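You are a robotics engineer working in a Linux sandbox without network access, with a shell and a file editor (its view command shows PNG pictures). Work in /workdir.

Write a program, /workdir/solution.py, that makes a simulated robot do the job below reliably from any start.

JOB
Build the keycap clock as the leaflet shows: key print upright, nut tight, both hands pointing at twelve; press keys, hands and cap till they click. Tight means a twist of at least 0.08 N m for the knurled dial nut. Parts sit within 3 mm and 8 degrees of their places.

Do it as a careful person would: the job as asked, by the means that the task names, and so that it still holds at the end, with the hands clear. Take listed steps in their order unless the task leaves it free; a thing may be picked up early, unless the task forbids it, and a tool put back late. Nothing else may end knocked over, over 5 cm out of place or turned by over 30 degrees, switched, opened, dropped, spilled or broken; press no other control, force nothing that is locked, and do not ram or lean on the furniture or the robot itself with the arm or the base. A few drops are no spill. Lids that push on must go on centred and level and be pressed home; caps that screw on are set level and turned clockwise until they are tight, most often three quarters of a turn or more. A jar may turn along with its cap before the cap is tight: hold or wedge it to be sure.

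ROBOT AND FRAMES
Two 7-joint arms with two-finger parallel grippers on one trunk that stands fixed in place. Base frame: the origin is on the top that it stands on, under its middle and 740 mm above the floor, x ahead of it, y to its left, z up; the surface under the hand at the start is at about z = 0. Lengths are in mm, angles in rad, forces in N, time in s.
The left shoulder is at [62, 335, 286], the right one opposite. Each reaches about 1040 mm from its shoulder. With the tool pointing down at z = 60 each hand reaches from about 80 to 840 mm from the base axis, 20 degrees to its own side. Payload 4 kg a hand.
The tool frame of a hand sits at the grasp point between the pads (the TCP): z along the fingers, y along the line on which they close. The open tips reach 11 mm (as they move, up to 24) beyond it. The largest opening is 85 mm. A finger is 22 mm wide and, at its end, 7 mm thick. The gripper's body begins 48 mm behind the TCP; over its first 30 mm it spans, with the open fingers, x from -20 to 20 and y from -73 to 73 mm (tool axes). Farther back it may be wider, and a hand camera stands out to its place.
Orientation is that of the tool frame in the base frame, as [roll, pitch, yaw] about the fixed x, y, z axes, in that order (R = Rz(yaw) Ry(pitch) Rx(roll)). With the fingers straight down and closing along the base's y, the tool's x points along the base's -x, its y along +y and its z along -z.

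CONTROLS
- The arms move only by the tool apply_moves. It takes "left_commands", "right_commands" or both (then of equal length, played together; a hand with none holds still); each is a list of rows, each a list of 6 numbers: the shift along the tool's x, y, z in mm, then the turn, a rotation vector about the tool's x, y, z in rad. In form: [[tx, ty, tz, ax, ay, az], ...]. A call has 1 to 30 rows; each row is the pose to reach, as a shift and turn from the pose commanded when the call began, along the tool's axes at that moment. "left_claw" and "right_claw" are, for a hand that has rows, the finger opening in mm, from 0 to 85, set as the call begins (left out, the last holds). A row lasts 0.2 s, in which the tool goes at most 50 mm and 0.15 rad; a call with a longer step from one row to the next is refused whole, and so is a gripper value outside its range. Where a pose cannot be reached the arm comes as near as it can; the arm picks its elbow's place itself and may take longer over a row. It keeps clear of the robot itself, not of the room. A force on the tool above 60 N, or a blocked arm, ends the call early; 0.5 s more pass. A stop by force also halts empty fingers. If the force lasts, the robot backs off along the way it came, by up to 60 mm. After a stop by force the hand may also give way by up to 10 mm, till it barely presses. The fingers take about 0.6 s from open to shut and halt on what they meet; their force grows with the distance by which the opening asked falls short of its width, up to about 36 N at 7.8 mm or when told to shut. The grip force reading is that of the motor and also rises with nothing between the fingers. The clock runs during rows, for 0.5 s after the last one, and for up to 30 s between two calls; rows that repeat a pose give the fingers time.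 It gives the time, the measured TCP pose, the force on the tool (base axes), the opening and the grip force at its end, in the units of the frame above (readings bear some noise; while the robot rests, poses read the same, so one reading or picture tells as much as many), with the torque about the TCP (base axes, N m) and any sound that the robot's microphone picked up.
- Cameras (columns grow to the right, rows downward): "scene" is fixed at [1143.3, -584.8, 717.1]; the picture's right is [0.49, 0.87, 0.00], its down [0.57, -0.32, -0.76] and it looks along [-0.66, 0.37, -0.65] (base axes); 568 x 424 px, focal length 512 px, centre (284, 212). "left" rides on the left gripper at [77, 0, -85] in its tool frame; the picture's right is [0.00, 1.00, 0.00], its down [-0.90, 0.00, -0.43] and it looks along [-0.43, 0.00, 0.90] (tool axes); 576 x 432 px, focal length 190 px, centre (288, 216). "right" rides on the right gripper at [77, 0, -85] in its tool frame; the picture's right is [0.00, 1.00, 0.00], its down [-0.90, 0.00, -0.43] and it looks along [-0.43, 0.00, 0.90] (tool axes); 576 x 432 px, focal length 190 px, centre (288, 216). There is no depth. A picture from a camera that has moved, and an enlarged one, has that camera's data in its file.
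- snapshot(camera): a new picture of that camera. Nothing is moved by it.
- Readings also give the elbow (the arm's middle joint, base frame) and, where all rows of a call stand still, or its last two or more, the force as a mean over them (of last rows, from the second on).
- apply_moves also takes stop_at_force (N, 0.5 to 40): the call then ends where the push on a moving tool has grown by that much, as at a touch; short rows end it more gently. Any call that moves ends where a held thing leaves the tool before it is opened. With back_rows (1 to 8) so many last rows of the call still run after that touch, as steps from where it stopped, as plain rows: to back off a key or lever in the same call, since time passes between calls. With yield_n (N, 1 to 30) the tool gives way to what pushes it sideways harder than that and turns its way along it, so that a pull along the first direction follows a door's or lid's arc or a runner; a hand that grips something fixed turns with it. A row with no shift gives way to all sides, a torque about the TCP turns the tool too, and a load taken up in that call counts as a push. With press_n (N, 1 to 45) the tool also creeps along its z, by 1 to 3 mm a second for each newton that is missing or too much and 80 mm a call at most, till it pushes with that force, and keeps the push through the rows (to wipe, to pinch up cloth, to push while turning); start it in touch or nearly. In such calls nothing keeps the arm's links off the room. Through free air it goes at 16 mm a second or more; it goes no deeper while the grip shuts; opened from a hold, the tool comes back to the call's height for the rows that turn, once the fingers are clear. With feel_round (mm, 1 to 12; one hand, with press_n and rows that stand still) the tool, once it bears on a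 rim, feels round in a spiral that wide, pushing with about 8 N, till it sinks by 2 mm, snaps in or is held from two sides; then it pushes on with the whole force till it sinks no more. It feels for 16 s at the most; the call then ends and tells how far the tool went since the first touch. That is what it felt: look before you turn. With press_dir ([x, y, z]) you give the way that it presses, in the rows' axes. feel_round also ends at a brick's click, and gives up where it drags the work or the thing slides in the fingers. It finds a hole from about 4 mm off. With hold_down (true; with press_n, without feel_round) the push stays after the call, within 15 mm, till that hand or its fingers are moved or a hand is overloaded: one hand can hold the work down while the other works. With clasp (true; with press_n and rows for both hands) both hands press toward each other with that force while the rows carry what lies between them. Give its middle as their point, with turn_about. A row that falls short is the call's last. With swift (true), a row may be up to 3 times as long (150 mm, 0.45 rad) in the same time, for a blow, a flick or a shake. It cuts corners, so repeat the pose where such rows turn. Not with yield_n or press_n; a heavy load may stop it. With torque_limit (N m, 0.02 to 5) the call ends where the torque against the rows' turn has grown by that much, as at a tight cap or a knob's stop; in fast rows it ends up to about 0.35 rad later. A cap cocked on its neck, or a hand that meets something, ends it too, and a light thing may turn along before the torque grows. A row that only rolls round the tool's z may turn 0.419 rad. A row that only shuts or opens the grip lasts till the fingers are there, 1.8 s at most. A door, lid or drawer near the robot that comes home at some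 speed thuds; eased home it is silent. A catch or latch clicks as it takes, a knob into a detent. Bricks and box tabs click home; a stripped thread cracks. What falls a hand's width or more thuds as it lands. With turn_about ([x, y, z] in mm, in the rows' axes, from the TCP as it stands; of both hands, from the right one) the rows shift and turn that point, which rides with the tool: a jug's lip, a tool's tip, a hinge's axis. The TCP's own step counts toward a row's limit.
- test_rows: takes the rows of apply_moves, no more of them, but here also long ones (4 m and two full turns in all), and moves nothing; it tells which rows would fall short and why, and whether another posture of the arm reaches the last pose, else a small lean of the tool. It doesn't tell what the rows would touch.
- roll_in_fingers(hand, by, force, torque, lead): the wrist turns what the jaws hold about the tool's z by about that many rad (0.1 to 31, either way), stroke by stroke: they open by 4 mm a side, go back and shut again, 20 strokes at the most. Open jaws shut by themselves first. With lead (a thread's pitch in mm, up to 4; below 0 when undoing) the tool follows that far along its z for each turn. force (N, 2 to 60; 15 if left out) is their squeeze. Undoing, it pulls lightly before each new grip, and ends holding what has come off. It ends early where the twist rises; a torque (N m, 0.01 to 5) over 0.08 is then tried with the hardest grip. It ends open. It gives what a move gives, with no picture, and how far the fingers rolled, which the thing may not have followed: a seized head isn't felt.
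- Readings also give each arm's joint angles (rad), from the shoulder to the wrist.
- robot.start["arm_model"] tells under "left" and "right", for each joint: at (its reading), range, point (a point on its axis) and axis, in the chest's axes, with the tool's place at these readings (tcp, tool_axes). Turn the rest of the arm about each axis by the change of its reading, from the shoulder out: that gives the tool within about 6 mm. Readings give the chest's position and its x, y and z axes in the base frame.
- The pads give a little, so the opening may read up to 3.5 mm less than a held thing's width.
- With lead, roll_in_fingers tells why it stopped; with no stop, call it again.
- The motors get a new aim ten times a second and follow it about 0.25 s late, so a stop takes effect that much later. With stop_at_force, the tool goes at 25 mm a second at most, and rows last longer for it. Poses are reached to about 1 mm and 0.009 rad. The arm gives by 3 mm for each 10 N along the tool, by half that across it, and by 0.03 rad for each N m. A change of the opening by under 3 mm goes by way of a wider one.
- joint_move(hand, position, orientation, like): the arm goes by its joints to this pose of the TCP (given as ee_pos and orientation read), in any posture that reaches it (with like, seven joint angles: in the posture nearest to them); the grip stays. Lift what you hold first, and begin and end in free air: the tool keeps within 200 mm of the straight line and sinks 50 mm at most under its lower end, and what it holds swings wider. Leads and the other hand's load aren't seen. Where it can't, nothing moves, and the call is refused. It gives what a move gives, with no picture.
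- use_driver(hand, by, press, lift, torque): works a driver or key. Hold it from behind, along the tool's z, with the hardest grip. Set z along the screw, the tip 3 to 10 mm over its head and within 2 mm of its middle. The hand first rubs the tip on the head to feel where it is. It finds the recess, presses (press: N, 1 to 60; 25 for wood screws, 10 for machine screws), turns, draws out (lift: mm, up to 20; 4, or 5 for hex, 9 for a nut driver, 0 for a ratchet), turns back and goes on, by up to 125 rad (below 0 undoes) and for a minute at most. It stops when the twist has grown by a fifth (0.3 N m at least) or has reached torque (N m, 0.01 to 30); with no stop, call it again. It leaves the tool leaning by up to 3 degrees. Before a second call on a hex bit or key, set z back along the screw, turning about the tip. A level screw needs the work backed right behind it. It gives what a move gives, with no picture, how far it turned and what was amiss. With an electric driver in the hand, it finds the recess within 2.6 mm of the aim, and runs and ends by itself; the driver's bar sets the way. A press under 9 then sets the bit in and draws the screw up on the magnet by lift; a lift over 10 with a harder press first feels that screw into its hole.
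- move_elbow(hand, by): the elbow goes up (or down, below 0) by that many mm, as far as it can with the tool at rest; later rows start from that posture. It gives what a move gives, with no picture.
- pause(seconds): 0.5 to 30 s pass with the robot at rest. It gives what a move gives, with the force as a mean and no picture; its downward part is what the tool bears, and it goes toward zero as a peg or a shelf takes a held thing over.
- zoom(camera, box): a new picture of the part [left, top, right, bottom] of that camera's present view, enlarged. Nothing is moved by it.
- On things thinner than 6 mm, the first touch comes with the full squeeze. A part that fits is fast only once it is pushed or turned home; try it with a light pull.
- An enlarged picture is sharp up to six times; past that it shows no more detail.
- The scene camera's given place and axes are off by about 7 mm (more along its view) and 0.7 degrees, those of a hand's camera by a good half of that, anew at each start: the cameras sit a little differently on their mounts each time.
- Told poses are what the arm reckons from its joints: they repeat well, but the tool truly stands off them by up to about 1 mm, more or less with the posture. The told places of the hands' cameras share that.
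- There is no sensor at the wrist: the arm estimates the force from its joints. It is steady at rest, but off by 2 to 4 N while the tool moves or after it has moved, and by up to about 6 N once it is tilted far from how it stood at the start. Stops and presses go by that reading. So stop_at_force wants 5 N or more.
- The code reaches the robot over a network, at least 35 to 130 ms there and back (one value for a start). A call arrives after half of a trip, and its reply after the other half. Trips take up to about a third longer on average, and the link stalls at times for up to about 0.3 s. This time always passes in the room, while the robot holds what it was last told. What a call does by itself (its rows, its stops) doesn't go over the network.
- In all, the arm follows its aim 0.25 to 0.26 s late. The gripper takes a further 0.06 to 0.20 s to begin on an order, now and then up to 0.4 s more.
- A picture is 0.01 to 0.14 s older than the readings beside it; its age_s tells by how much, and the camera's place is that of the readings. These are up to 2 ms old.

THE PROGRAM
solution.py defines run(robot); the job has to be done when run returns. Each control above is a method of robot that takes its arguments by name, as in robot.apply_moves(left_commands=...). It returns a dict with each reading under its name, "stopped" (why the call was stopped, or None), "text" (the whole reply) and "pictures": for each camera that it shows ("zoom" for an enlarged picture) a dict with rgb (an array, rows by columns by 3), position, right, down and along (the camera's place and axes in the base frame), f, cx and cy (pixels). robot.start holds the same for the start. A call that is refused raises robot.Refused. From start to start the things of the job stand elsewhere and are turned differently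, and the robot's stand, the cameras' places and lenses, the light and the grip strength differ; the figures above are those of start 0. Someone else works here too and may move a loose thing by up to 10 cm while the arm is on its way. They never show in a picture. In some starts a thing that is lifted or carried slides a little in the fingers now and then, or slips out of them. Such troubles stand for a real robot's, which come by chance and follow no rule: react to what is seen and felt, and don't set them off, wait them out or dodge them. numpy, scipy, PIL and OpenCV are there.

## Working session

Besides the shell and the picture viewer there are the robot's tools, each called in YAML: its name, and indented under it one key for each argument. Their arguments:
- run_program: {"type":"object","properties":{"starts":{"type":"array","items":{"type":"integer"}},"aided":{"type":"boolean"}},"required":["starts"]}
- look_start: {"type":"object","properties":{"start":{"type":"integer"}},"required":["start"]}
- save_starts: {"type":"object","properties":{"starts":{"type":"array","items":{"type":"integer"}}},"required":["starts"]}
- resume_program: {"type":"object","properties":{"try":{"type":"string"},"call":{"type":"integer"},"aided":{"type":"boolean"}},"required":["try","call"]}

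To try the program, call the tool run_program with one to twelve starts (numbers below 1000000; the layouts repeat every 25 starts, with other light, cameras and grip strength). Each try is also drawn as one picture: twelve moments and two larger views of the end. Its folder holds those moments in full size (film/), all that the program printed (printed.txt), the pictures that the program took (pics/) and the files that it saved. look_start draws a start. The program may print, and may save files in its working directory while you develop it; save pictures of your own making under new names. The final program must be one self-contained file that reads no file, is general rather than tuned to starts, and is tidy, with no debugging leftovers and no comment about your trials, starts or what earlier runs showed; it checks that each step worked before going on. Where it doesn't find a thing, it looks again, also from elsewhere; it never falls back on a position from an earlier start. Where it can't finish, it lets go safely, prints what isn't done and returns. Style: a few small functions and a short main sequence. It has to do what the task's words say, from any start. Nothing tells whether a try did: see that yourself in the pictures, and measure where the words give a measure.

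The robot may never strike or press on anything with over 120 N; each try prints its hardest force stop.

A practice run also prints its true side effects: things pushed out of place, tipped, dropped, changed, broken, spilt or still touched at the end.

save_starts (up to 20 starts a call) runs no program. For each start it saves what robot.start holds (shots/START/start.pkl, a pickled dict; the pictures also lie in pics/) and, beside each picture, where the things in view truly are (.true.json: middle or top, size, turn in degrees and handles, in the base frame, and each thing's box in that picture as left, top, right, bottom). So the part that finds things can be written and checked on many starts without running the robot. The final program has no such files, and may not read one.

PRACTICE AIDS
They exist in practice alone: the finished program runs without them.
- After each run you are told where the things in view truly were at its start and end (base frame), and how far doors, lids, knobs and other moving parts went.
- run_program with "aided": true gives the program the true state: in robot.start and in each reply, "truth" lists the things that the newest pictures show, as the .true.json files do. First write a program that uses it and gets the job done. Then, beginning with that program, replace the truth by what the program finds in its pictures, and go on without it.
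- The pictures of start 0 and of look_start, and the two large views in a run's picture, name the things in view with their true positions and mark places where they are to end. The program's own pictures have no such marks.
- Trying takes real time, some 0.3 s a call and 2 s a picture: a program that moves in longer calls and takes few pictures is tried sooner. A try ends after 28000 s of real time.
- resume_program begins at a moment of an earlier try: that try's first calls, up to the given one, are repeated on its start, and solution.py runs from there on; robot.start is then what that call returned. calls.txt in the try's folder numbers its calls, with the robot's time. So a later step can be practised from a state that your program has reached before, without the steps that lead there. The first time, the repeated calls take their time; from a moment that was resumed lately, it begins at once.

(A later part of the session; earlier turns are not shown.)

```bash
cd /workdir && cat src/40_find.py src/42_pose.py src/44_print.py src/46_map.py
```

```text
# ---------------------------------------------------------------- finding things

XS, YS = np.arange(60.0, 1000.0), np.arange(-440.0, 150.0)  # the bench as a map, 1 px to the mm


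def spot_face(view, height):
    """The rough middle of the dial's face: a bright disc in a dark rim."""
    slopes = np.array(np.gradient(tones(view.colours(grid(XS, YS, height)))[..., 2]))
    slopes /= norm(slopes, axis=0) + 0.05
    spokes = np.mgrid[-110:111, -110:111]
    peaks = []
    for radius in FACE_RADIUS + np.arange(-9, 10, 1.5):
        on_rim = abs(norm(spokes, axis=0) - radius) < 1
        votes = sum(cv2.filter2D(slope, -1, -spoke / radius * on_rim) for slope, spoke in zip(slopes, spokes))
        peaks.append((votes.max() / on_rim.sum(), radius, cv2.minMaxLoc(votes)[3]))
    _, radius, (column, row) = max(peaks)
    return view.eye + ([XS[column], YS[row], height] - view.eye) * FACE_RADIUS / radius


def mark_contrast(view, dial):
    """How much darker than its surroundings the view is where the mark at twelve would be."""
    probes = TWELVE_MARK.mean(0) + np.array([ring(2.5), ring(11)])
    inside, around = tones(view.colours(moved(dial, probes)))[..., 2]
    return np.percentile(around, 25) - inside.mean()


def shows_mark(view, dial):
    return mark_contrast(view, dial) > 0.4


def spot_dial(view, height):
    """The dial's rough pose, turned by the dark mark at twelve."""
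    middle = shift(*spot_face(view, height))
    poses = [middle @ turn(z=yaw) for yaw in np.radians(range(360))]
    contrast = np.array([mark_contrast(view, pose) for pose in poses])
    if contrast.max() < 0.4:
        raise Setback("the dial is not in sight")
    return poses[ndimage.gaussian_filter1d(contrast, 2, mode="wrap").argmax()]


def dial_shape(fitted):
    hours = [reframed(key.shape if key in fitted else STUB, shift(*key.seat))[::2] for key in KEYS]
    return np.concatenate([FACE] + hours)


def calibrate(views, height):
    """How the camera sits off its told place, and the dial's pose, from several views of the dial."""
    def residuals(x):
        dial = shift(*x[6:9]) @ turn(z=x[9])
        return np.concatenate([m[3] * edge_misses(v.pose @ inv(v.pose @ step(x[:6])) @ dial, v, m)
                               for v, m in zip(views, matches)])

    shape = dial_shape([])
    fits = [fit_edges(shape, spot_dial(view, height), [view], (10, 6, 3, 2)) for view in views]
    matches = [match_edges(shape, pose, view, 2) for (pose, _), view in zip(fits, views)]
    start = np.r_[np.zeros(6), fits[0][0][:3, 3], heading(fits[0][0][:, 0])]
    found = least_squares(residuals, start, loss="cauchy", x_scale="jac")
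    if min(score for _, score in fits) < 0.5 or np.percentile(abs(found.fun), 90) > 2.5:
        raise Setback("the views of the dial do not agree")
    return step(found.x[:6]), shift(*found.x[6:9]) @ turn(z=found.x[9])


def lying_ways(part):
    """Groups of Euler angles (ZXZ, degrees) for the ways a part may lie, upright first."""
    if part.kind == "hand":
        return [product(range(0, 360, 2), [flip], [0]) for flip in (0, 180)]
    if part.kind == "key":
        return [product(range(0, 90, 5), [0], [0]), product(range(0, 90, 5), [180], [0]),
                product(range(0, 360, 5), [100], [0]),
                product(range(0, 360, 20), (15, 28, 41), range(0, 90, 10))]
    return [[(0, 0, 0)], product(range(0, 360, 10), (20, 40, 90, 160), [0])]


def edge_windows(view, reach):
    """For 8 directions and every third pixel: how plainly edges run through the pixels around it."""
    image = cv2.GaussianBlur(np.sqrt(view.rgb.astype(np.float32)), (0, 0), 1.5)
    down, right = np.gradient(image, axis=(0, 1))
    steps = np.array([norm(x * right + y * down, axis=2) for x, y, _ in ring(1, count=16)[:8]])
    plain = np.maximum(steps - 2 * np.roll(steps, 4, 0), 0) / (steps.max(0) + 0.15)
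    plain = ndimage.gaussian_filter(plain, (0, 1.5, 1.5))[:, ::3, ::3]
    return sliding_window_view(np.pad(plain, [(0, 0)] + 2 * [(reach, reach)]), (2 * reach + 1,) * 2, (1, 2))


def search_pose(part, near, views, reach=28):
    """Tries all ways of lying around a point. Gives the pose that fits the views best, and its score."""
    offsets = np.mgrid[-13:13:0.7, -13:13:0.7, -10:10:1.0].reshape(3, -1).T
    cells = [np.clip(np.rint((v.project(near + offsets) - v.project(near)) / 3), -reach, reach) for v in views]
    cells = [(cell + reach).astype(int) @ [1, 2 * reach + 1] for cell in cells]
    windows = [edge_windows(view, reach) for view in views]

    def best_place(angles):
        rotation = Rotation.from_euler("ZXZ", angles, degrees=True).as_rotvec()
        pose, votes = step(np.r_[near, rotation]) @ shift(z=-part.height / 2), 0
        for view, window, cell in zip(views, windows, cells):
            _, pixels, normals = visible_edges(part.shape[::2], pose, view)
            seen = view.covers(pixels, 3)
            column, row = np.rint(pixels[seen].T / 3).astype(int)
            way = np.rint(heading(normals[seen].T) * 8 / np.pi).astype(int) % 8
            votes = votes + window[way, row, column].sum(0).ravel()[cell] / len(seen)
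        return votes.max(), shift(*offsets[votes.argmax()]) @ pose

    starts = [max(map(best_place, group), key=itemgetter(0))[1] for group in lying_ways(part)]
    fits = [fit_edges(part.shape, pose, views, (4, 3, 2)) for pose in starts]
    return max(fits, key=lambda fit: fit[1] + 0.04 * (tilt(fit[0]) < 0.06))


def glyph(character, width, height):
    canvas = np.zeros((160, 160), np.uint8)
    cv2.putText(canvas, character, (30, 120), cv2.FONT_HERSHEY_SIMPLEX, 4, 255, 17)
    if character == "1":
        cv2.line(canvas, (52, 120), (96, 120), 255, 15)
    left, top, wide, high = cv2.boundingRect(canvas)
    return cv2.resize(canvas[top:top + high, left:left + wide], (width, height), interpolation=cv2.INTER_AREA)


def legend(key):
    """What a key's print looks like, 5 px to the mm."""
    text = key.name.split()[-1]
    width, height, gap = (22, 32, 2) if len(text) == 2 else (16, 23, 1)
    ink = np.hstack([np.pad(glyph(character, width, height), [(6, 6), (gap, gap)]) for character in text])
    return cv2.GaussianBlur(ink.astype(np.float32), (0, 0), 1.2)


def print_upright(key, pose, views):
    """Checks that the key bears its own print, and turns its frame so that the print is upright."""
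    marks, readings = np.arange(-6.2, 6.21, 0.2), []
    for view, quarter in product(views, range(4)):
        turned = pose @ turn(z=quarter * np.pi / 2)
        light = view.colours(moved(turned, grid(marks, -marks, key.height))).astype(np.float32).mean(2)
        ink = cv2.GaussianBlur(light - np.median(light), (0, 0), 1)
        ink *= np.sign((ink[10:-10, 10:-10] ** 3).sum())
        matches = {other: cv2.matchTemplate(ink, legend(other), cv2.TM_CCOEFF_NORMED).max() for other in KEYS}
        readings.append((max(matches.values()), matches[key], turned))
    best, own, pose = max(readings, key=itemgetter(0))
    if own < max(0.68, best - 0.015):
        raise Setback("the print is not the expected one")
    return pose


def mosaic(views, height):
    """The tones of a level plane as a map, from overlapping pictures with different exposures."""
    plane = grid(XS, YS, height)
    result = np.full(plane.shape, np.nan, np.float32)
    for view in views:
        tone, seen = tones(view.colours(plane)), view.covers(view.project(plane), 2)
        overlap = seen & np.isfinite(result[..., 0])
        offset = np.median((result - tone)[overlap], axis=0) if overlap.any() else 0
        result[seen & ~overlap] = tone[seen & ~overlap] + offset
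    return result


def cells(points):
    return points[..., :2] - [XS[0], YS[0]]


def nearest_cells(points):
    index = np.clip(np.rint(cells(points)), 0, [len(XS) - 1, len(YS) - 1]).astype(int)
    return index[..., 1], index[..., 0]


def region(points):
    """The cells of the map within the convex hull of some points."""
    corners = cv2.convexHull(np.int32(16 * cells(points)))
    return cv2.fillConvexPoly(np.zeros((len(YS), len(XS)), np.uint8), corners, 1, shift=4) > 0


def opened(mask, diameter):
    return cv2.morphologyEx(np.uint8(mask), cv2.MORPH_OPEN, disc(diameter))


def find_board(tone, dial):
    """The board's cells: the rectangle in the colour that surrounds the dial."""
    around = region(moved(dial, ring(145))) & ~region(moved(dial, ring(125)))
    alike = norm((tone - np.nanmedian(tone[around], axis=0))[..., :2], axis=2) < 0.06
    labels, _ = ndimage.label(opened(alike, 15))
    largest = np.bincount(labels[around & (labels > 0)], minlength=1).argmax()
    box = cv2.minAreaRect(np.float32(grid(XS, YS, 0)[labels == largest, :2]))
    return region(cv2.boxPoints(box))


class Bench:
    """What a look from above tells: the surfaces, the loose things on them, and how high all is."""

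    def __init__(self, views, dial, fitted):
        self.eye, self.level = views[0].eye, dial[2, 3] - DIAL_THICKNESS
        tone = mosaic(views, self.level)
        self.board = find_board(tone, dial)
        self.tone = tone - np.nanmedian(tone[self.board], axis=0)
        odd = self.standing_out(dial, fitted)
        large = cv2.dilate(opened(odd, 45), disc(5)) > 0
        self.loose = ndimage.binary_fill_holes(opened(odd & ~large, 5))
        self.floor = np.where(region(moved(dial, ring(101))), dial[2, 3], self.board * self.level)
        leaflet = ndimage.distance_transform_edt(large & (YS[:, None] > dial[1, 3]) & (XS > 200))
        self.fixed = np.maximum(self.floor, np.minimum(2.5 * leaflet * ~self.board, 280))
        for points in fixtures(fitted) + [HANGER]:
            self.fixed = np.maximum(self.fixed, region(moved(dial, points)) * moved(dial, points)[:, 2].max())

    def cast(self, points, height):
        """Where the lines of sight through some points meet a level plane."""
        return self.eye + (points - self.eye) * (height - self.eye[2]) / (points[..., 2:] - self.eye[2])

    def covered(self, pose, points, margin=0):
        return cv2.dilate(np.uint8(region(self.cast(moved(pose, points), self.level))), disc(2 * margin)) > 0

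    def standing_out(self, dial, fitted):
        """The cells that show neither the table, the board nor the clock."""
        face = self.covered(dial, ring(FACE_RADIUS - 3))
        clock = self.covered(dial, np.r_[ring(101), ring(101, -DIAL_THICKNESS)], 2) & ~face
        for points in fixtures(fitted) + [TWELVE_MARK, HANGER]:
            clock |= self.covered(dial, points, 2)
        contrast = np.zeros(face.shape)
        for surface in (~self.board, self.board, face):
            change = self.tone[surface] - np.nanmedian(self.tone[surface], axis=0)
            contrast[surface] = np.fmin(norm(change / [0.2, 0.065, 0.75], axis=1), 1.8)
        odd = np.uint8(ndimage.gaussian_filter(contrast * ~clock, 1) > 0.95)
        return cv2.morphologyEx(opened(odd, 3), cv2.MORPH_CLOSE, disc(5)) > 0

    def things(self):
        """The middle of each loose thing, with its looks."""
        depth = ndimage.gaussian_filter(ndimage.distance_transform_edt(self.loose), 1)
        labels, _ = ndimage.label(self.loose)
        for peak in map(tuple, np.argwhere((depth == ndimage.maximum_filter(depth, 19)) & (depth > 3.5))):
            patch = np.argwhere(labels == labels[peak])
            distances = norm(patch - peak, axis=1)
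            core = self.tone[tuple(patch[distances < depth[peak]].T)]
            looks = *np.median(core[:, :2], 0), np.percentile(core[:, 2], 35), depth[peak], distances.max()
            y, x = patch[distances < 14].mean(0) + [YS[0], XS[0]]
            yield self.cast(np.array([x, y, self.level]), self.floor[peak] + 6), np.array(looks)

    def take_away(self, part, pose):
        self.loose = opened(self.loose & ~self.covered(pose, part.shape[:, 0], 5), 5) > 0

    def clearance(self, points):
        """How far the lowest of some points stays above whatever is under it."""
        under = nearest_cells(points)
        top = np.maximum(self.fixed[under], self.floor[under] + 16 * self.loose[under])
        return (points[..., 2] - top).min(-1)

    def free_spot(self, near):
        """A place on the board with room around it, where the tool can point straight down."""
        places = grid(XS, YS, self.level)
        room = ndimage.distance_transform_edt((self.fixed == self.level) & ~self.loose)
        awkward = np.maximum(abs(norm((places - SHOULDER)[..., :2], axis=2) - 490) - 130, 0)
        merit = np.minimum(room, 45) - 0.3 * awkward - 0.02 * norm(places - near, axis=2)
        return places.reshape(-1, 3)[merit.argmax()]
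```

```bash
cd /workdir && cat src/50_arm.py src/60_grasp.py
```

```text
# ---------------------------------------------------------------- the arm

SHOULDER = np.array([60.0, -330.0, 285.8])
UPPER_ARM, FOREARM, WRIST_TO_TCP = 420.8, 314.3, 309.5
TIP = 24.3  # how far the nearly shut fingers reach beyond the TCP


def posture(tool):
    """Joint angles for a tool pose, with the elbow straight up."""
    wrist = tool[:3, 3] - WRIST_TO_TCP * tool[:3, 2] - SHOULDER
    reach = np.clip(norm(wrist), UPPER_ARM - FOREARM + 1, UPPER_ARM + FOREARM - 0.1)
    elbow = np.arccos((reach**2 - UPPER_ARM**2 - FOREARM**2) / (2 * UPPER_ARM * FOREARM))
    lift = np.arccos(wrist[2] / norm(wrist)) - np.arcsin(FOREARM * np.sin(elbow) / reach)
    rest = (turn(z=heading(wrist)) @ turn(y=lift + elbow)).T @ tool
    return np.array([heading(wrist), lift, 0.0, elbow, -heading(rest[:, 2]),
                     np.arccos(np.clip(rest[2, 2], -1, 1)), heading(rest[2])])


def reachable(tool):
    joints = posture(tool)
    return (0.3 < joints[3] < 2.42 and abs(joints[4]) < 2.6
            and 0.2 < joints[5] < 1.95 and abs(joints[6]) < 2.85)


def path(start, goal):
    """Poses along a straight line, turning the way that keeps the joints off their ends."""
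    first, last = posture(start), posture(goal)
    count = int(max(norm(goal[:3, 3] - start[:3, 3]) / 40, abs(last - first).max() / 0.14)) + 1
    while True:
        poses = []
        for share in np.linspace(0, 1, count + 1):
            q = first + share * (last - first)
            poses.append(shift(*(start + share * (goal - start))[:3, 3]) @ turn(z=q[0])
                         @ turn(y=q[1] + q[3]) @ turn(z=-q[4]) @ turn(y=q[5]) @ turn(z=np.pi - q[6]))
        if all(norm(as_row(inv(a) @ b)[3:]) < 0.145 for a, b in zip(poses, poses[1:])):
            return poses[1:]
        count += 1


def viewpoint(point, side):
    """A tool pose that aims at a point from close by, with the camera turned to one side."""
    for lean in sorted(np.arange(-0.9, 0.91, 0.05), key=abs):
        tool = shift(*point) @ turn(z=heading(point - SHOULDER)) @ turn(y=lean) @ pointing_down(85 * UP, side)
        if reachable(tool):
            return tool
    raise Setback("it lies out of reach")


class Arm:
    """The right arm with its gripper and camera."""

    def __init__(self, robot):
        self.robot, self.reply = robot, robot.start
        self.aim = self.tool
        first = robot.start["pictures"]["right"]
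        self.wide = View(first)
        self.mount = inv(self.tool) @ self.wide.pose
        self.mount_error = np.eye(4)

    @property
    def tool(self):
        rotation = Rotation.from_euler("xyz", self.reply["right_orientation"])
        return step(np.r_[self.reply["right_ee_pos"], rotation.as_rotvec()])

    @property
    def width(self):
        return self.reply["right_width"]

    def play(self, poses, claw=None, **options):
        """One call of apply_moves through poses of the base frame."""
        if claw is not None:
            options["right_claw"] = float(claw)
        rows = [as_row(inv(self.aim) @ pose).tolist() for pose in poses]
        self.reply = self.robot.apply_moves(right_commands=rows, **options)
        miss = as_row(inv(poses[-1]) @ self.tool)
        arrived = not self.reply["stopped"] and "press_n" not in options and norm(miss[:3]) < 2
        self.aim = poses[-1] @ step(miss * (0.3 if arrived and norm(miss[3:]) < 0.02 else 1))

    def move(self, goal, claw=None, **options):
        poses = path(self.aim, goal) + [goal]
        for first in range(0, len(poses), 20):
            self.play(poses[first:first + 20], claw, **options)
            if self.reply["stopped"]:
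                raise Setback("the arm met something on its way")
        if norm((goal - self.tool)[:3, 3]) > 1.5:
            self.play(path(self.aim, goal)[:3], claw, **options)
        miss = as_row(inv(goal) @ self.tool)
        if norm(miss[:3]) > 4 or norm(miss[3:]) > 0.05:
            raise Setback("the arm fell short of its goal")

    def rise(self, height):
        if self.aim[2, 3] < height:
            self.move(shift(z=height - self.aim[2, 3]) @ self.aim)

    def straighten(self, goal):
        """Goes by the joints to a pose in free air, with the elbow up."""
        orientation = Rotation.from_matrix(goal[:3, :3]).as_euler("xyz")
        self.reply = self.robot.joint_move(hand="right", position=goal[:3, 3].tolist(),
                                           orientation=orientation.tolist(), like=posture(goal).tolist())
        self.aim = goal

    def roll(self, angle, **options):
        """Turns the tool about its own axis, clockwise as seen from above."""
        angles = np.linspace(0, angle, int(abs(angle) / 0.4) + 2)[1:].tolist()
        self.reply = self.robot.apply_moves(right_commands=[[0] * 5 + [a] for a in angles + angles[-1:]], **options)
        self.aim = self.tool

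    def grip(self, claw):
        self.play([self.aim], claw)

    def look(self, point, zoom):
        """An enlarged picture around a point."""
        size = np.array(self.wide.rgb.shape[1::-1])
        half = size / (2 * zoom)
        seen = moved(self.wide.pose @ inv(self.tool @ self.mount @ self.mount_error), np.asarray(point))
        middle = np.clip(self.wide.project(seen), half, size - half)
        box = np.r_[middle - half, middle + half].round().astype(int).tolist()
        return View(self.robot.zoom(camera="right", box=box)["pictures"]["zoom"], self.mount_error)



# ---------------------------------------------------------------- planning grips

ROOM = 12  # by how much the fingers open wider than a part


def block(xs, ys, zs, spacing):
    """Points through a box with these bounds, and through its mirror image on the tool's other side."""
    axes = [np.linspace(low, high, int((high - low) / spacing + 1.99)) for low, high in (xs, ys, zs)]
    points = np.array(list(product(*axes)))
    return np.r_[points, points * [1, -1, 1]]


@cache
def hand_points(width):
    """The fingers around a thing of this width, the gripper, its camera and the wrist, in the tool frame."""
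    shut, wide = width / 2, (width + ROOM) / 2
    return np.r_[block((-11, 11), (shut, wide + 7), (TIP - 12, TIP), 3.7),
                 block((-11, 11), (shut, wide + 14), (TIP - 30, TIP - 16), 7.4),
                 block((-14, 14), (shut, wide + 28), (-35, TIP - 40), 14),
                 block((-20, 20), (7, 73), (-78, -48), 20),
                 block((40, 100), (8, 25), (-110, -70), 20),
                 np.concatenate([ring(46, z, 12) for z in range(-320, -70, 30)])]


def firmness(part, grips):
    """The share of the part's flank that lies between the pads; its foot counts most."""
    half = 7 if part.kind == "key" else 3
    flank = np.array(list(product(np.linspace(-half, half, 7), [0], np.arange(1.5, part.height), [1])))
    x, _, z, _ = np.moveaxis(inv(grips) @ flank.T, 1, 0)
    return np.average((abs(x) < 11) & (z < TIP), axis=1, weights=np.exp(-flank[:, 2] / 8))


def ways_to_grip(part, pose, bench):
    """Tool poses in the part's frame that are in reach and touch nothing else, each with its merit."""
    sides = {"key": range(0, 360, 90), "hand": (-20, 0, 20, 160, 180, 200)}.get(part.kind, range(0, 360, 15))
    depths = np.array([shift(z=part.height / 2 - 1.2 - TIP + extra) for extra in np.arange(-8, 3.1, 0.5)])
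    for side, pitch, across in product(np.radians(sides), np.radians(range(-180, 180, 5)), range(-6, 7, 3)):
        flank = pose @ turn(z=side)
        grips = pointing_down(UP * part.height / 2, 0) @ turn(y=pitch) @ shift(across) @ depths
        tools = flank @ grips
        if tools[0, 2, 2] > -0.57 or not (reachable(tools[-1]) and reachable(shift(z=60) @ tools[0])):
            continue
        fingers = moved(tools[0], hand_points(part.width)) + (tools - tools[0])[:, None, :3, 3]
        below_foot = np.maximum(1 - (grips @ [0, 0, TIP, 1])[:, 2] + 11 * abs(np.sin(pitch)), 0)
        merit = firmness(part, grips) - 0.05 * below_foot * (abs(pitch) < 1.3) - 9 * (bench.clearance(fingers) < 1)
        if merit.max() > 0.05:
            yield turn(z=side) @ grips[merit.argmax()], merit.max() - 0.8 * abs(pitch) - 0.005 * abs(across)


def fits_on(part, grip, seat, bench):
    """Whether the part can go straight onto its seat with this grip."""
    tool = seat @ grip
    return (grip[2, 2] < -0.99 and grip[2, 3] < TIP + 3.5 and reachable(tool)
            and bench.clearance(moved(shift(z=45) @ tool, hand_points(part.width))) > 0)


def seat_for(part, grip, dial):
    """The part's pose on the dial; a round one is turned to suit the wrist."""
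    seat = dial @ shift(*part.seat)
    if part.kind in ("nut", "cap"):
        seat = seat @ turn(z=heading(seat[:3, 3] - SHOULDER) - heading((seat @ grip)[:, 0]))
    return seat


def choose_grip(part, pose, dial, bench):
    """The best grip: one that fits on at once and faces the dial, or else the most upright one."""
    def worth(way):
        grip, merit = way
        seat = seat_for(part, grip, dial)
        facing = (dial - seat)[:3, 3] @ (seat @ grip)[:3, 0] / 80
        return merit + fits_on(part, grip, seat, bench) * (0.5 + 0.02 * facing) - 0.003 * abs(posture(pose @ grip)[6])

    ways = list(ways_to_grip(part, pose, bench))
    if not ways:
        raise Setback("there is no room to grip it")
    return max(ways, key=worth)[0]


def ways_to_set_down(part, grip, spot, bench):
    """Tool poses that leave a held part on the spot, each with its cost; upright is cheapest."""
    body = np.r_[hand_points(part.width), moved(inv(grip), part.shape[:, 0])]
    for yaw, pitch in product(np.radians(range(0, 360, 15)), np.radians(range(-55, 56, 5))):
        tool = pointing_down(spot, yaw) @ turn(y=pitch) @ shift(*-part.middle(inv(grip)))
        tool = shift(z=0.8 - bench.clearance(moved(tool, body))) @ tool
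        pose = tool @ inv(grip)
        fall = moved(pose, part.shape[:, 0])[:, 2].min() - spot[2]
        outward = pose[:2, 2] @ (spot - SHOULDER)[:2] / 500
        rest = min(tilt(pose), 1.2) + (tilt(pose) > 0.8) * (abs(tilt(pose) - 1.75) + 0.05 * outward)
        if fall < 12 and reachable(tool) and reachable(shift(z=60) @ tool):
            yield tool, rest + 0.05 * fall + 0.01 * abs(posture(tool)[4:]).sum()
```

```bash
cd /workdir && cat src/70_build.py dev/harness.py lg
```

```text
# ---------------------------------------------------------------- building

LOOKOUTS = [(520, -175, 380), (450, -215, 360), (590, -215, 360)]
TRIES = 8


class Builder:
    """The steps of the job, and what is known of the bench and the clock meanwhile."""

    def __init__(self, robot):
        self.arm = Arm(robot)
        self.dial = self.bench = None
        self.fitted = []  # the parts that are on the dial
        self.held = None  # the part in the fingers, with the tool's pose in its frame
        self.tried = []  # where the present part was looked for in vain

    def travel(self, goal, claw=None):
        """Goes to a tool pose, no higher than it takes to clear what is on the bench."""
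        body = hand_points(round(self.arm.width))
        if self.held:
            body = np.r_[body, moved(inv(self.held[1]), self.held[0].shape[:, 0])]
        start = self.arm.aim
        level = max(pose[2, 3] + 12 - self.bench.clearance(moved(pose, body)) for pose in path(start, goal))
        over = [shift(z=level - pose[2, 3]) @ pose for pose in (start, goal) if pose[2, 3] < level]
        for pose in over + [goal]:
            self.arm.move(pose, claw)

    def go_to_lookout(self, attempt):
        lookout = pointing_down(LOOKOUTS[attempt % len(LOOKOUTS)], -np.pi / 2)
        self.arm.rise(140)
        self.arm.move(lookout, 85)
        self.arm.straighten(lookout)

    def calibrate_camera(self, attempt):
        """Looks at the dial from several sides to learn how the camera sits on its mount."""
        self.arm.straighten(pointing_down(LOOKOUTS[attempt % len(LOOKOUTS)], -np.pi / 2))
        middle = spot_dial(self.arm.look([520, -180, 35], 1.8), 35)[:3, 3]
        views = []
        for yaw, pitch in zip((-1.6, -1.6, 0, 1.6, 1.6), (-0.4, 0.45, 0, 0.45, -0.4)):
            tool = pointing_down(middle, heading(middle - SHOULDER) + yaw) @ turn(y=pitch) @ shift(-10, 0, -105)
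            self.arm.move(tool)
            views.append(self.arm.look(middle, 1.7))
            middle = spot_face(views[-1], 35)
        self.arm.mount_error, self.dial = calibrate(views, 35)

    def find_dial(self, views):
        """Updates the dial's pose from views, of which the first shows most of it."""
        shape = dial_shape(self.fitted)
        dial, score = fit_edges(shape, self.dial, views, (10, 5, 2), free=(0, 1, 5))
        if score < 0.4 or norm(dial - self.dial) > 4 or not shows_mark(views[0], dial):
            dial = spot_dial(views[0], dial[2, 3])
            dial[2, 3] = self.dial[2, 3]
            dial, score = fit_edges(shape, dial, views, (10, 5, 2), free=(0, 1, 5))
        if score < 0.4:
            raise Setback("the dial is not in sight")
        self.dial = dial

    def survey(self, attempt):
        self.go_to_lookout(attempt)
        views = [self.arm.look([x, -200, 15], 2) for x in (520, 230, 810)]
        self.find_dial(views[:1])
        self.bench = Bench(views, self.dial, self.fitted)

    def likeliest_place(self, part):
        """Where something looks most like the part; it may also be on its seat already."""
        options = [(place, np.log1p(((looks - part.looks) / [0.08, 0.08, 0.2, 1.7, 6]) ** 2).sum())
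                   for place, looks in self.bench.things()]
        options.append((part.middle(self.dial @ shift(*part.seat)), 7))
        return min(options, key=lambda o: o[1] + 3 * sum(norm(o[0] - place) < 10 for place in self.tried))[0]

    def inspect(self, part, near):
        """Looks closely at a place from two sides. Gives the pose of the part that lies there."""
        views = []
        for side in sorted((-1.5, 1.5), key=lambda side: abs(side - posture(self.arm.aim)[6])):
            self.travel(viewpoint(near, side), part.width + ROOM)
            views.append(self.arm.look(near, 4.5))
        pose, score = search_pose(part, near, views)
        if score < 0.5:
            raise Setback("it was not found")
        if part is NUT and pose[2, 2] < 0:
            pose = pose @ pointing_down(UP * part.height, 0)
        floor = self.bench.floor[nearest_cells(pose[:3, 3])]
        if tilt(pose) < 0.1 and abs(pose[2, 3] - floor) < 3:
            pose = shift(*part.middle(pose)[:2], floor) @ turn(z=heading(pose[:, 0]))
        return print_upright(part, pose, views) if part.kind == "key" and tilt(pose) < 0.8 else pose

    def pick(self, part, pose, grip):
        tool = pose @ grip
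        self.travel(tool @ shift(z=-28), part.width + ROOM)
        view = self.arm.look(part.middle(pose), 4)
        level = shift(*pose[:3, 3])
        seen, score = fit_edges(reframed(part.shape, inv(level) @ pose), level, [view], (10, 5, 2), free=(0, 1))
        if score < 0.35 or norm(seen - level) > 3:
            raise Setback("it is no longer where it was seen")
        self.arm.move(seen @ inv(level) @ tool, stop_at_force=12)
        self.arm.grip(0)
        self.held = part, grip
        if not -4 < self.arm.width - part.width < 1:
            raise Setback("the fingers did not close on it as expected")

    def release(self):
        """Opens the fingers a little and draws them back."""
        self.arm.grip(min(self.arm.width + ROOM, 85))
        self.held = None
        self.arm.move(self.arm.aim @ shift(z=-35))

    def set_down(self):
        """Lays the held part on a free spot, as upright as the grip allows. Gives its new place."""
        spot = self.bench.free_spot(self.arm.aim[:3, 3])
        ways = list(ways_to_set_down(*self.held, spot, self.bench))
        if not ways:
            raise Setback("there is no room to set it down")
        tool = min(ways, key=itemgetter(1))[0]
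        self.travel(shift(z=15) @ tool)
        self.arm.play([tool], stop_at_force=8)
        self.release()
        return spot + 6 * UP

    def fetch(self, part):
        """Takes the part from above, first laying it down anew as often as that takes."""
        near = self.likeliest_place(part)
        self.tried.append(near)
        for _ in range(6):
            pose = self.inspect(part, near)
            self.bench.take_away(part, pose)
            grip = choose_grip(part, pose, self.dial, self.bench)
            self.pick(part, pose, grip)
            if tilt(pose) < 0.1 and fits_on(part, grip, seat_for(part, grip, self.dial), self.bench):
                return
            near = self.set_down()
        raise Setback("it would not stand upright")

    def line_up(self, part, height):
        """Brings the held part to a height over its seat, going by how it lies in the fingers."""
        for _ in range(4):
            grip = self.held[1]
            self.travel(shift(z=height) @ seat_for(part, grip, self.dial) @ grip)
            close = self.arm.look(part.middle(self.arm.tool @ inv(grip)), 3.5)
            self.find_dial([self.arm.look(self.dial[:3, 3], 1.2), close])
            pose, score = fit_edges(part.shape, self.arm.tool @ inv(grip), [close], (8, 4, 2))
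            goal = shift(z=height) @ seat_for(part, grip, self.dial) @ grip
            if norm((goal - self.arm.tool)[:3, 3]) < 8:
                return self.arm.move(goal)
        raise Setback("it could not be lined up")

    def press_on(self, part):
        """Lowers the held part onto its seat and presses, no harder than it takes to click."""
        self.line_up(part, 20 if part.kind == "key" else 46 - part.seat[2])
        home = seat_for(part, self.held[1], self.dial) @ self.held[1]
        self.arm.play([shift(z=3) @ home], stop_at_force=6)
        forces = [5, 7, 9, 11, 14, 18]
        while "snap" not in self.arm.reply["text"]:
            if not forces:
                raise Setback("it did not click")
            self.arm.play([self.arm.aim] * 6, press_n=forces.pop(0))

    def dial_turn(self):
        """How far the dial has turned clockwise since it was last seen."""
        before = self.dial
        self.find_dial([self.arm.look(self.dial[:3, 3], 1.2)])
        return -heading((inv(before) @ self.dial)[:, 0])

    def screw_on(self, part):
        """Runs the nut down in long strokes, then in short ones till the dial turns along with it."""
        self.line_up(part, 46)
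        home = seat_for(part, self.held[1], self.dial) @ self.held[1]
        self.arm.play([shift(z=THREAD + 1) @ home], stop_at_force=6)
        self.arm.play([self.arm.aim] * 6, press_n=5)
        if self.arm.tool[2, 3] > home[2, 3] + THREAD + 2:
            raise Setback("it did not reach its thread")
        turned = 0
        while turned < 2 * np.pi * (THREAD + 2):
            if self.arm.reply["right_joint angles"][6] < -2.3:
                self.arm.grip(part.width + ROOM)
                self.arm.roll(self.arm.reply["right_joint angles"][6] - 2.75)
                lift = max(THREAD - turned / (2 * np.pi), 0) + 1
                self.arm.move(pointing_down(home[:3, 3] + lift * UP, heading(self.arm.aim[:, 0])))
                self.arm.grip(0)
            free = 2 * np.pi * (THREAD - 0.25) - turned
            stroke = min(max(free, 0.25), self.arm.reply["right_joint angles"][6] + 2.75)
            self.arm.roll(stroke, press_n=3)
            turned += stroke
            if self.dial_turn() > 0.04:
                return
        raise Setback("it did not get tight")

    def check(self, part):
        """Looks whether the part sits in its place."""
        views = [self.arm.look(self.dial[:3, 3], 1.2), self.arm.look(moved(self.dial, np.array(part.seat)), 3.5)]
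        self.find_dial(views)
        seat = self.dial @ shift(*part.seat)
        pose, score = fit_edges(part.shape, seat, views[1:], (8, 4, 2), free=(2, 5))
        miss = as_row(inv(seat) @ pose)
        if score < 0.3 or abs(miss[2]) > 2 or (part.kind in ("key", "hand") and abs(miss[5]) > 0.08):
            raise Setback("it does not sit in its place")

    def fit(self, part, attempt):
        if part in self.fitted:
            return
        self.survey(attempt)
        self.fetch(part)
        (self.screw_on if part is NUT else self.press_on)(part)
        self.fitted.append(part)
        self.tried.clear()
        self.release()
        self.check(part)

    def let_go(self):
        """Gets the fingers empty and clear after a setback."""
        if self.held and self.arm.width > 4:
            with suppress(Setback):
                self.set_down()
        if self.held:
            self.release()

    def persist(self, action, *arguments):
        for attempt in range(TRIES):
            try:
                return action(*arguments, attempt)
            except Setback:
                self.let_go()
                if attempt == TRIES - 1:
                    raise


def park_left_arm(robot):
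    """Lifts the left hand and takes it to its own side, out of the way."""
    axes = Rotation.from_euler("xyz", robot.start["left_orientation"]).inv()
    aside = max(250 - robot.start["left_ee_pos"][1], 0)
    way = np.r_[np.linspace([0, 0, 25], [0, 0, 100], 4), np.linspace([0, 0, 100], [0, aside, 100], 10)]
    robot.apply_moves(left_commands=np.c_[axes.apply(way), 0 * way].tolist())


def run(robot):
    builder = Builder(robot)
    try:
        park_left_arm(robot)
        builder.persist(builder.calibrate_camera)
        for part in PARTS:
            builder.persist(builder.fit, part)
        builder.arm.rise(200)
    except (Setback, robot.Refused) as trouble:
        missing = ", ".join(part.name for part in PARTS if part not in builder.fitted)
        print(f"Not done: {missing} ({trouble}).")

# ================================================================ DEV HARNESS
import pickle as _pk, time as _time, traceback as _tb
np.set_printoptions(precision=2, suppress=True, linewidth=220)
_log=open("log.txt","w");_t0=_time.time();_out=[]
def L(*a): print("%4.0f #%d"%(_time.time()-_t0,Proxy.n),*a,file=_log,flush=True)
def P(p): return "[%.1f %.1f %.1f | yaw %.1f tilt %.1f]"%(*p[:3,3],np.degrees(heading(p[:,0])),np.degrees(tilt(p)))
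class Proxy:
    n=0;truth=None
    def __init__(s,r): s.r=r;s.start=r.start;s.Refused=r.Refused
    def __getattr__(s,name):
        def call(**kw):
            r=getattr(s.r,name)(**kw);Proxy.n+=1
            if name=="zoom": Proxy.truth=r.get("truth")
            if "right_ee_pos" in r:
                extra=[l for l in r["text"].split("\n") if not l.startswith(("t:","left_","right_","chest","right joints allow","left joints allow")) and l!=r["stopped"]]
                o={k:v for k,v in kw.items() if k not in("right_commands","left_commands","position","orientation","like","hand")}
                L("    .",name[:5],len(kw.get("right_commands",[])),o,"t",r["t"],r["right_ee_pos"],"F",r["right_ft_force"],"w",r["right_width"],"q",r["right_joint angles"],"STOP "+r["stopped"] if r["stopped"] else "","TEXT %s"%extra if extra else "")
            return r
        return call
def _show(v):
    if isinstance(v,np.ndarray): return P(v) if v.shape==(4,4) else str(v) if v.size<8 else "-"
    if isinstance(v,Part): return v.name
    if isinstance(v,(tuple,list)): return "("+",".join(map(_show,v))+")"
    if isinstance(v,(float,np.floating)): return "%.2f"%v
    return str(v) if isinstance(v,(int,str,bool,np.bool_,type(None))) else "-"
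def _wrap(owner,name):
    f=owner[name] if isinstance(owner,dict) else getattr(owner,name)
    def g(*a,**k):
        try: r=f(*a,**k)
        except Setback as e:
            if not hasattr(e,"told"): e.told=1;L("SETBACK in",name,_show(a),e)
            raise
        L(" ",name,_show(a),"->",_show(r));return r
    owner.__setitem__(name,g) if isinstance(owner,dict) else setattr(owner,name,g)
for _n in ("calibrate","search_pose","choose_grip"): _wrap(globals(),_n)
for _n in vars(Builder).copy():
    if not _n.startswith("_") and _n not in("travel","persist","go_to_lookout") and callable(getattr(Builder,_n)): _wrap(Builder,_n)
_fe=fit_edges
def fit_edges(shape,pose,views,*a,**k):
    import sys
    p,s=_fe(shape,pose,views,*a,**k);who=sys._getframe(1).f_code.co_name
    if who not in("calibrate","search_pose"):
        t=min(Proxy.truth,key=lambda t:norm(np.array(t["centre"])-p[:3,3]-[0,0,5])+100*(("round" in t["name"])!=(who=="find_dial"))) if Proxy.truth else None
        L("   fit",who,P(p),"%.2f"%s,"d",as_row(inv(pose)@p),"" if t is None else (t["centre"],t["yaw"],t["tilt"]))
        _out.append((Proxy.n,who,pose,p,s))
    return p,s
_run=run;_bi=Builder.__init__
def _init(s,r): _bi(s,r);Proxy.b=s
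Builder.__init__=_init
def run(robot):
    try: globals().get("main",_run)(Proxy(robot))
    except BaseException: L(_tb.format_exc());raise
    finally: _pk.dump((Proxy.b.arm.mount_error,_out),open("out.pkl","wb"));L("END")
#!/bin/bash
# lg RUN START FROM TO [q]  : log lines by call number
awk -v a=$3 -v b=$4 '{n=substr($2,2)+0} n>=a&&n<=b' runs/$1_start$2/log.txt | grep -v -E "\) -> None$" | if [ -z "$5" ]; then sed 's/ q \[[^]]*\]//'; else cat; fi | sed -E "s/^ *[0-9]+ //; s/ +/ /g; s/'right_claw': /c/; s/'stop_at_force': /sf/; s/'press_n': /p/; s/\. apply //; s/\(-,/(/" | cut -c1-${W:-210}
```

```bash
cd /workdir && ./lg 015 0 30 78
```

```text
#30 1 {c0.0} t 69.4 [706.6, -158.7, 33.9] F [1.1, -0.5, 0.5] w 17.1 
#31 3 {} t 70.6 [706.7, -158.9, 74.9] F [0.5, -0.3, 1.4] w 17.1 
#32 6 {} t 72.5 [564.6, -73.7, 77.5] F [0.0, 0.2, 0.9] w 17.1 
#34 fit find_dial [527.3 -144.8 32.4 | yaw 2.5 tilt 0.0] 0.79 d [-0.41 0.44 0. 0. 0. 0. ] ([526.0, -135.0, 38.0], 2.0, 0)
#34 fit line_up [564.5 -71.5 49.4 | yaw 2.3 tilt 2.8] 0.79 d [-0.06 2.28 -2.55 -0.01 -0.04 -0. ] ([563.0, -74.0, 59.0], 2.0, 3)
#35 2 {} t 73.8 [564.8, -73.8, 77.1] F [0.2, 0.5, 1.3] w 17.1 
#36 1 {sf6} t 75.2 [563.7, -74.1, 60.6] F [0.2, -1.2, 1.3] w 17.1 
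#37 6 {p5} t 77.0 [564.5, -74.0, 58.8] F [-0.8, -1.6, 4.4] w 17.1 
#38 6 {p7} t 78.8 [564.7, -73.9, 58.7] F [-1.4, -2.0, 6.3] w 17.1 
#39 6 {p9} t 80.7 [564.8, -73.9, 58.4] F [-2.6, -2.3, 8.9] w 17.1 
#40 6 {p11} t 82.5 [564.3, -74.2, 57.7] F [-3.1, -2.6, 10.2] w 17.1 TEXT ['heard: snap']
#41 1 {c29.1} t 84.0 [564.2, -74.3, 57.5] F [0.0, -1.0, 0.4] w 29.0 
#42 2 {} t 85.0 [564.5, -73.6, 87.8] F [-0.3, -2.0, 1.2] w 29.0 
#43 1 {} t 85.8 [563.9, -74.7, 91.8] F [-0.4, -1.0, -0.6] w 29.0 
#45 fit find_dial [527.4 -144.4 32.4 | yaw 2.5 tilt 0.0] 0.86 d [0.18 0.41 0. 0. 0. 0. ] ([526.0, -135.0, 38.0], 2.0, 0)
#45 fit check [564.3 -73.4 32.2 | yaw 3.1 tilt 0.0] 0.80 d [ 0. 0. -0.19 0. 0. 0.01] ([563.0, -74.0, 40.0], 2.0, 0)
#46 3 {} t 87.4 [563.4, -74.5, 139.4] F [1.0, -1.3, -0.1] w 29.0 
#47 8 {c85.0} t 89.6 [521.6, -175.5, 380.4] F [-0.3, -0.2, 0.6] w 85.0 
#48 1 {c85.0} t 90.4 [520.8, -174.7, 380.0] F [0.5, -0.5, 0.9] w 85.0 
#49 . joint 0 {} t 91.3 [520.3, -175.5, 380.3] F [0.5, 1.2, 1.2] w 85.0 
#52 fit find_dial [527.9 -144.9 32.4 | yaw 2.4 tilt 0.0] 0.93 d [ 0.49 -0.54 0. 0. 0. -0. ] ([526.0, -135.0, 38.0], 2.0, 0)
#52 likeliest_place (key F2) -> [ 326.11 -295.36 14.37]
#53 11 {c30.0} t 95.2 [325.3, -294.8, 99.4] F [0.1, -2.5, 0.0] w 30.4 
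#55 20 {c30.0} t 99.9 [326.8, -295.2, 99.5] F [1.3, 0.4, -0.6] w 30.4 
#56 3 {c30.0} t 101.2 [325.9, -295.8, 99.3] F [0.9, -0.8, 0.5] w 30.4 
#57 search_pose (key F2,[ 326.11 -295.36 14.37],(-)) -> ([323.2 -295.3 7.9 | yaw 83.0 tilt 0.2],0.91)
#57 inspect (key F2,[ 326.11 -295.36 14.37]) -> [323.2 -295.3 8.4 | yaw 173.0 tilt 0.0]
#57 choose_grip (key F2,[323.2 -295.3 8.4 | yaw 173.0 tilt 0.0],[527.9 -144.9 32.4 | yaw 2.4 tilt 0.0],-) -> [1.3 -0.0 26.2 | yaw 180.0 tilt 175.0]
#58 14 {c30.0} t 105.6 [323.8, -294.9, 62.4] F [0.8, -1.5, 1.8] w 30.4 
#59 fit pick [323.1 -295.3 8.4 | yaw 0.0 tilt 0.0] 0.84 d [-0.12 0.02 0. 0. 0. 0. ] ([322.0, -296.0, 16.0], 172.0, 0)
#60 2 {sf12} t 107.7 [321.7, -295.2, 34.3] F [0.7, 0.3, -0.2] w 30.4 
#61 1 {c0.0} t 108.7 [321.8, -295.3, 34.4] F [0.7, -0.6, -0.3] w 17.5 
#62 3 {} t 109.9 [321.9, -295.3, 104.4] F [-0.1, -1.5, -1.3] w 17.5 
#63 20 {} t 114.6 [560.9, -127.5, 102.9] F [0.0, -0.5, 0.0] w 17.5 
#64 4 {} t 116.0 [597.2, -102.2, 103.7] F [0.5, 0.1, 0.4] w 17.5 
#65 2 {} t 117.0 [596.6, -102.2, 78.0] F [-0.2, 0.6, 0.1] w 17.5 
#67 fit find_dial [527.2 -144.5 32.4 | yaw 2.5 tilt 0.0] 0.82 d [-0.75 0.45 0. 0. 0. 0. ] ([526.0, -135.0, 38.0], 2.0, 0)
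#67 fit line_up [596.5 -102.6 50.5 | yaw 3.0 tilt 2.5] 0.84 d [ 1.2 -0.29 -1.34 -0.04 0. 0.01] ([594.0, -103.0, 59.0], 2.0, 4)
#68 2 {} t 118.4 [596.7, -102.2, 78.3] F [-0.2, 0.6, 0.1] w 17.5 
#69 1 {sf6} t 119.8 [595.7, -101.3, 61.2] F [1.0, 1.2, 0.7] w 17.5 
#70 6 {p5} t 121.6 [596.4, -101.3, 59.7] F [-1.4, -0.4, 5.0] w 17.5 
#71 6 {p7} t 123.5 [596.4, -101.2, 59.6] F [-1.6, -1.1, 6.5] w 17.5 
#72 6 {p9} t 125.3 [596.5, -101.0, 59.2] F [-2.3, -1.4, 9.2] w 17.5 
#73 6 {p11} t 127.1 [596.4, -100.8, 58.6] F [-3.8, -1.6, 10.6] w 17.5 
#74 6 {p14} t 129.0 [596.4, -100.8, 58.6] F [-4.8, -1.7, 12.5] w 17.5 
#75 6 {p18} t 130.8 [596.5, -100.7, 58.5] F [-6.1, -2.8, 17.4] w 17.5 
#75 SETBACK in press_on (key F2) it did not click
#76 2 {} t 132.0 [597.1, -101.4, 64.8] F [0.8, -0.3, 0.8] w 17.5 
#77 1 {} t 132.8 [596.3, -101.6, 76.0] F [-0.5, -1.3, 0.2] w 17.5 
#78 20 {} t 137.5 [660.7, -191.4, 75.2] F [-1.4, -0.5, 0.0] w 17.5 
```

```bash
cd /workdir && ./lg 015 2 470 500; cat dev/off.py; cat mont.py
```

```text
#470 1 {} t 648.8 [519.5, -72.2, 93.3] F [1.0, 1.2, -3.0] w 28.8 
#472 fit find_dial [518.5 -151.1 33.4 | yaw -0.6 tilt 0.0] 0.84 d [ 0.18 -0.17 0. 0. 0. 0. ] ([519.0, -140.0, 38.0], -1.0, 0)
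#472 fit check [519.3 -71.1 33.2 | yaw -0.6 tilt 0.0] 0.92 d [ 0. 0. -0.27 0. 0. -0. ] ([520.0, -70.0, 40.0], -1.0, 0)
#473 3 {} t 650.2 [519.2, -72.3, 139.6] F [0.7, 2.2, -1.9] w 28.8 
#474 8 {c85.0} t 652.4 [520.5, -175.2, 380.0] F [2.1, 1.3, -0.5] w 85.2 
#475 . joint 0 {} t 654.4 [520.4, -174.7, 380.2] F [1.0, 1.2, -1.6] w 85.2 
#478 fit find_dial [517.8 -151.5 33.4 | yaw -0.5 tilt 0.0] 0.80 d [-0.75 -0.45 0. 0. 0. 0. ] ([519.0, -140.0, 38.0], -1.0, 0)
#478 likeliest_place (dial nut) -> [319.84 -55.48 15.43]
#479 11 {c35.2} t 657.7 [319.8, -54.8, 100.7] F [1.6, 1.3, -2.3] w 35.2 
#481 20 {c35.2} t 662.4 [320.3, -54.9, 100.7] F [1.9, -0.2, -1.1] w 35.2 
#482 3 {c35.2} t 663.5 [319.6, -55.3, 100.8] F [2.1, 1.1, -1.3] w 35.2 
#483 search_pose (dial nut,[319.84 -55.48 15.43],(-)) -> ([320.5 -54.1 9.4 | yaw -1.0 tilt 0.6],0.91)
#483 inspect (dial nut,[319.84 -55.48 15.43]) -> [320.5 -54.1 9.4 | yaw -1.0 tilt 0.0]
#483 choose_grip (dial nut,[320.5 -54.1 9.4 | yaw -1.0 tilt 0.0],[517.8 -151.5 33.4 | yaw -0.5 tilt 0.0],-) -> [-0.0 0.0 25.5 | yaw 45.0 tilt 180.0]
#484 13 {c35.2} t 669.0 [320.9, -53.7, 63.1] F [1.2, 0.1, -1.5] w 35.2 
#485 fit pick [320.4 -54.0 9.4 | yaw 0.0 tilt 0.0] 0.92 d [-0.08 0.08 0. 0. 0. 0. ] ([321.0, -53.0, 14.0], -25.0, 0)
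#486 2 {sf12} t 670.9 [320.3, -54.3, 34.4] F [1.5, 0.1, -0.2] w 35.2 
#487 1 {c0.0} t 672.1 [320.2, -54.4, 34.4] F [1.0, -0.2, -0.2] w 21.5 
#488 3 {} t 673.2 [320.4, -54.2, 96.7] F [1.3, 0.3, -2.0] w 21.5 
#489 7 {} t 675.3 [517.7, -152.8, 105.3] F [2.2, 1.1, -2.4] w 21.5 
#491 fit find_dial [518.0 -150.7 33.4 | yaw -0.6 tilt 0.0] 0.77 d [ 0.26 0.87 0. 0. 0. -0. ] ([519.0, -140.0, 38.0], -1.0, 0)
#491 fit line_up [518.8 -152.4 81.2 | yaw -3.9 tilt 0.8] 0.74 d [ 0.84 0.88 1.37 -0. -0.01 0.35] ([519.0, -152.0, 84.0], -48.0, 0)
#492 2 {} t 676.5 [517.4, -151.0, 105.2] F [1.0, -1.9, -0.1] w 21.5 
#493 1 {sf6} t 678.6 [517.4, -150.8, 64.5] F [0.1, 0.8, -1.1] w 21.2 
#494 6 {p5} t 680.4 [517.4, -150.9, 64.5] F [-2.2, 0.4, 4.5] w 21.2 
#495 7 {p3} t 684.7 [519.1, -149.7, 64.3] F [1.3, 2.6, 4.3] w 21.2 
#496 fit find_dial [518.1 -151.4 33.4 | yaw -0.6 tilt 0.0] 0.67 d [ 0.1 -0.74 0. 0. 0. -0. ] ([519.0, -141.0, 38.0], -1.0, 0)
#496 SETBACK in find_dial ((-)) the dial is not in sight
#497 3 {} t 686.5 [517.1, -150.8, 102.9] F [1.0, 0.8, -8.6] w 21.2 
#498 1 {} t 687.3 [519.6, -150.1, 104.5] F [-0.3, -0.1, -7.6] w 21.2 
#499 19 {} t 691.6 [656.9, -194.8, 104.7] F [2.6, 1.3, -7.5] w 21.2 
#500 3 {} t 692.8 [658.4, -194.9, 63.2] F [-7.7, -0.9, 15.1] w 21.2 
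import glob,pickle,sys,time
exec("".join(open(f).read() for f in sorted(glob.glob("/workdir/src/*.py"))))
sys.path.insert(0,"/workdir"); from mont import mont
np.set_printoptions(precision=2,suppress=True,linewidth=200)
def mk(d,old=False,m=np.eye(4)):
    v=View.__new__(View);v.__dict__.update(d)
    if isinstance(v.rgb,bytes): v.rgb=cv2.imdecode(np.frombuffer(v.rgb,np.uint8),1)
    v.pose=v.pose@m;v.eye=v.pose[:3,3]
    if old: v.centre=v.centre-.5
    return v
def draw(view,solids,pose,size=200,extra=None,margin=1.4):
    uv=visible_edges(solids,pose,view)[1];uv=uv[view.covers(uv)]
    if not len(uv): return cv2.resize(view.rgb,(size,size))
    c=(uv.min(0)+uv.max(0))/2;k=size/margin/np.ptp(uv,axis=0).max()
    im=view.rgb.copy()
    if extra is not None: cv2.polylines(im,[cv2.convexHull(extra.astype(np.int32))],True,(255,0,255))
    im=cv2.warpAffine(im,np.array([[k,0,size/2-k*c[0]],[0,k,size/2-k*c[1]]]),(size,size),flags=cv2.INTER_CUBIC)
    for u in (uv-c)*k+size/2: cv2.circle(im,tuple(int(round(a)) for a in u),0,(0,255,255),-1)
    return im
def label(im,t): cv2.putText(im,t,(2,12),0,.42,(0,0,0),3);cv2.putText(im,t,(2,12),0,.42,(255,255,0),1);return im
import sys
from PIL import Image
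def mont(out, files, cols=2, scale=1.0):
    ims=[Image.open(f).convert("RGB") if isinstance(f,str) else Image.fromarray(f) for f in files]
    w=max(i.width for i in ims);h=max(i.height for i in ims)
    rows=(len(ims)+cols-1)//cols
    M=Image.new("RGB",(w*cols,h*rows))
    for k,i in enumerate(ims): M.paste(i,((k%cols)*w,(k//cols)*h))
    if scale!=1: M=M.resize((int(M.width*scale),int(M.height*scale)),Image.LANCZOS)
    M.save(out)
if __name__=="__main__":
    mont(sys.argv[1],sys.argv[4:],int(sys.argv[2]),float(sys.argv[3]))
```

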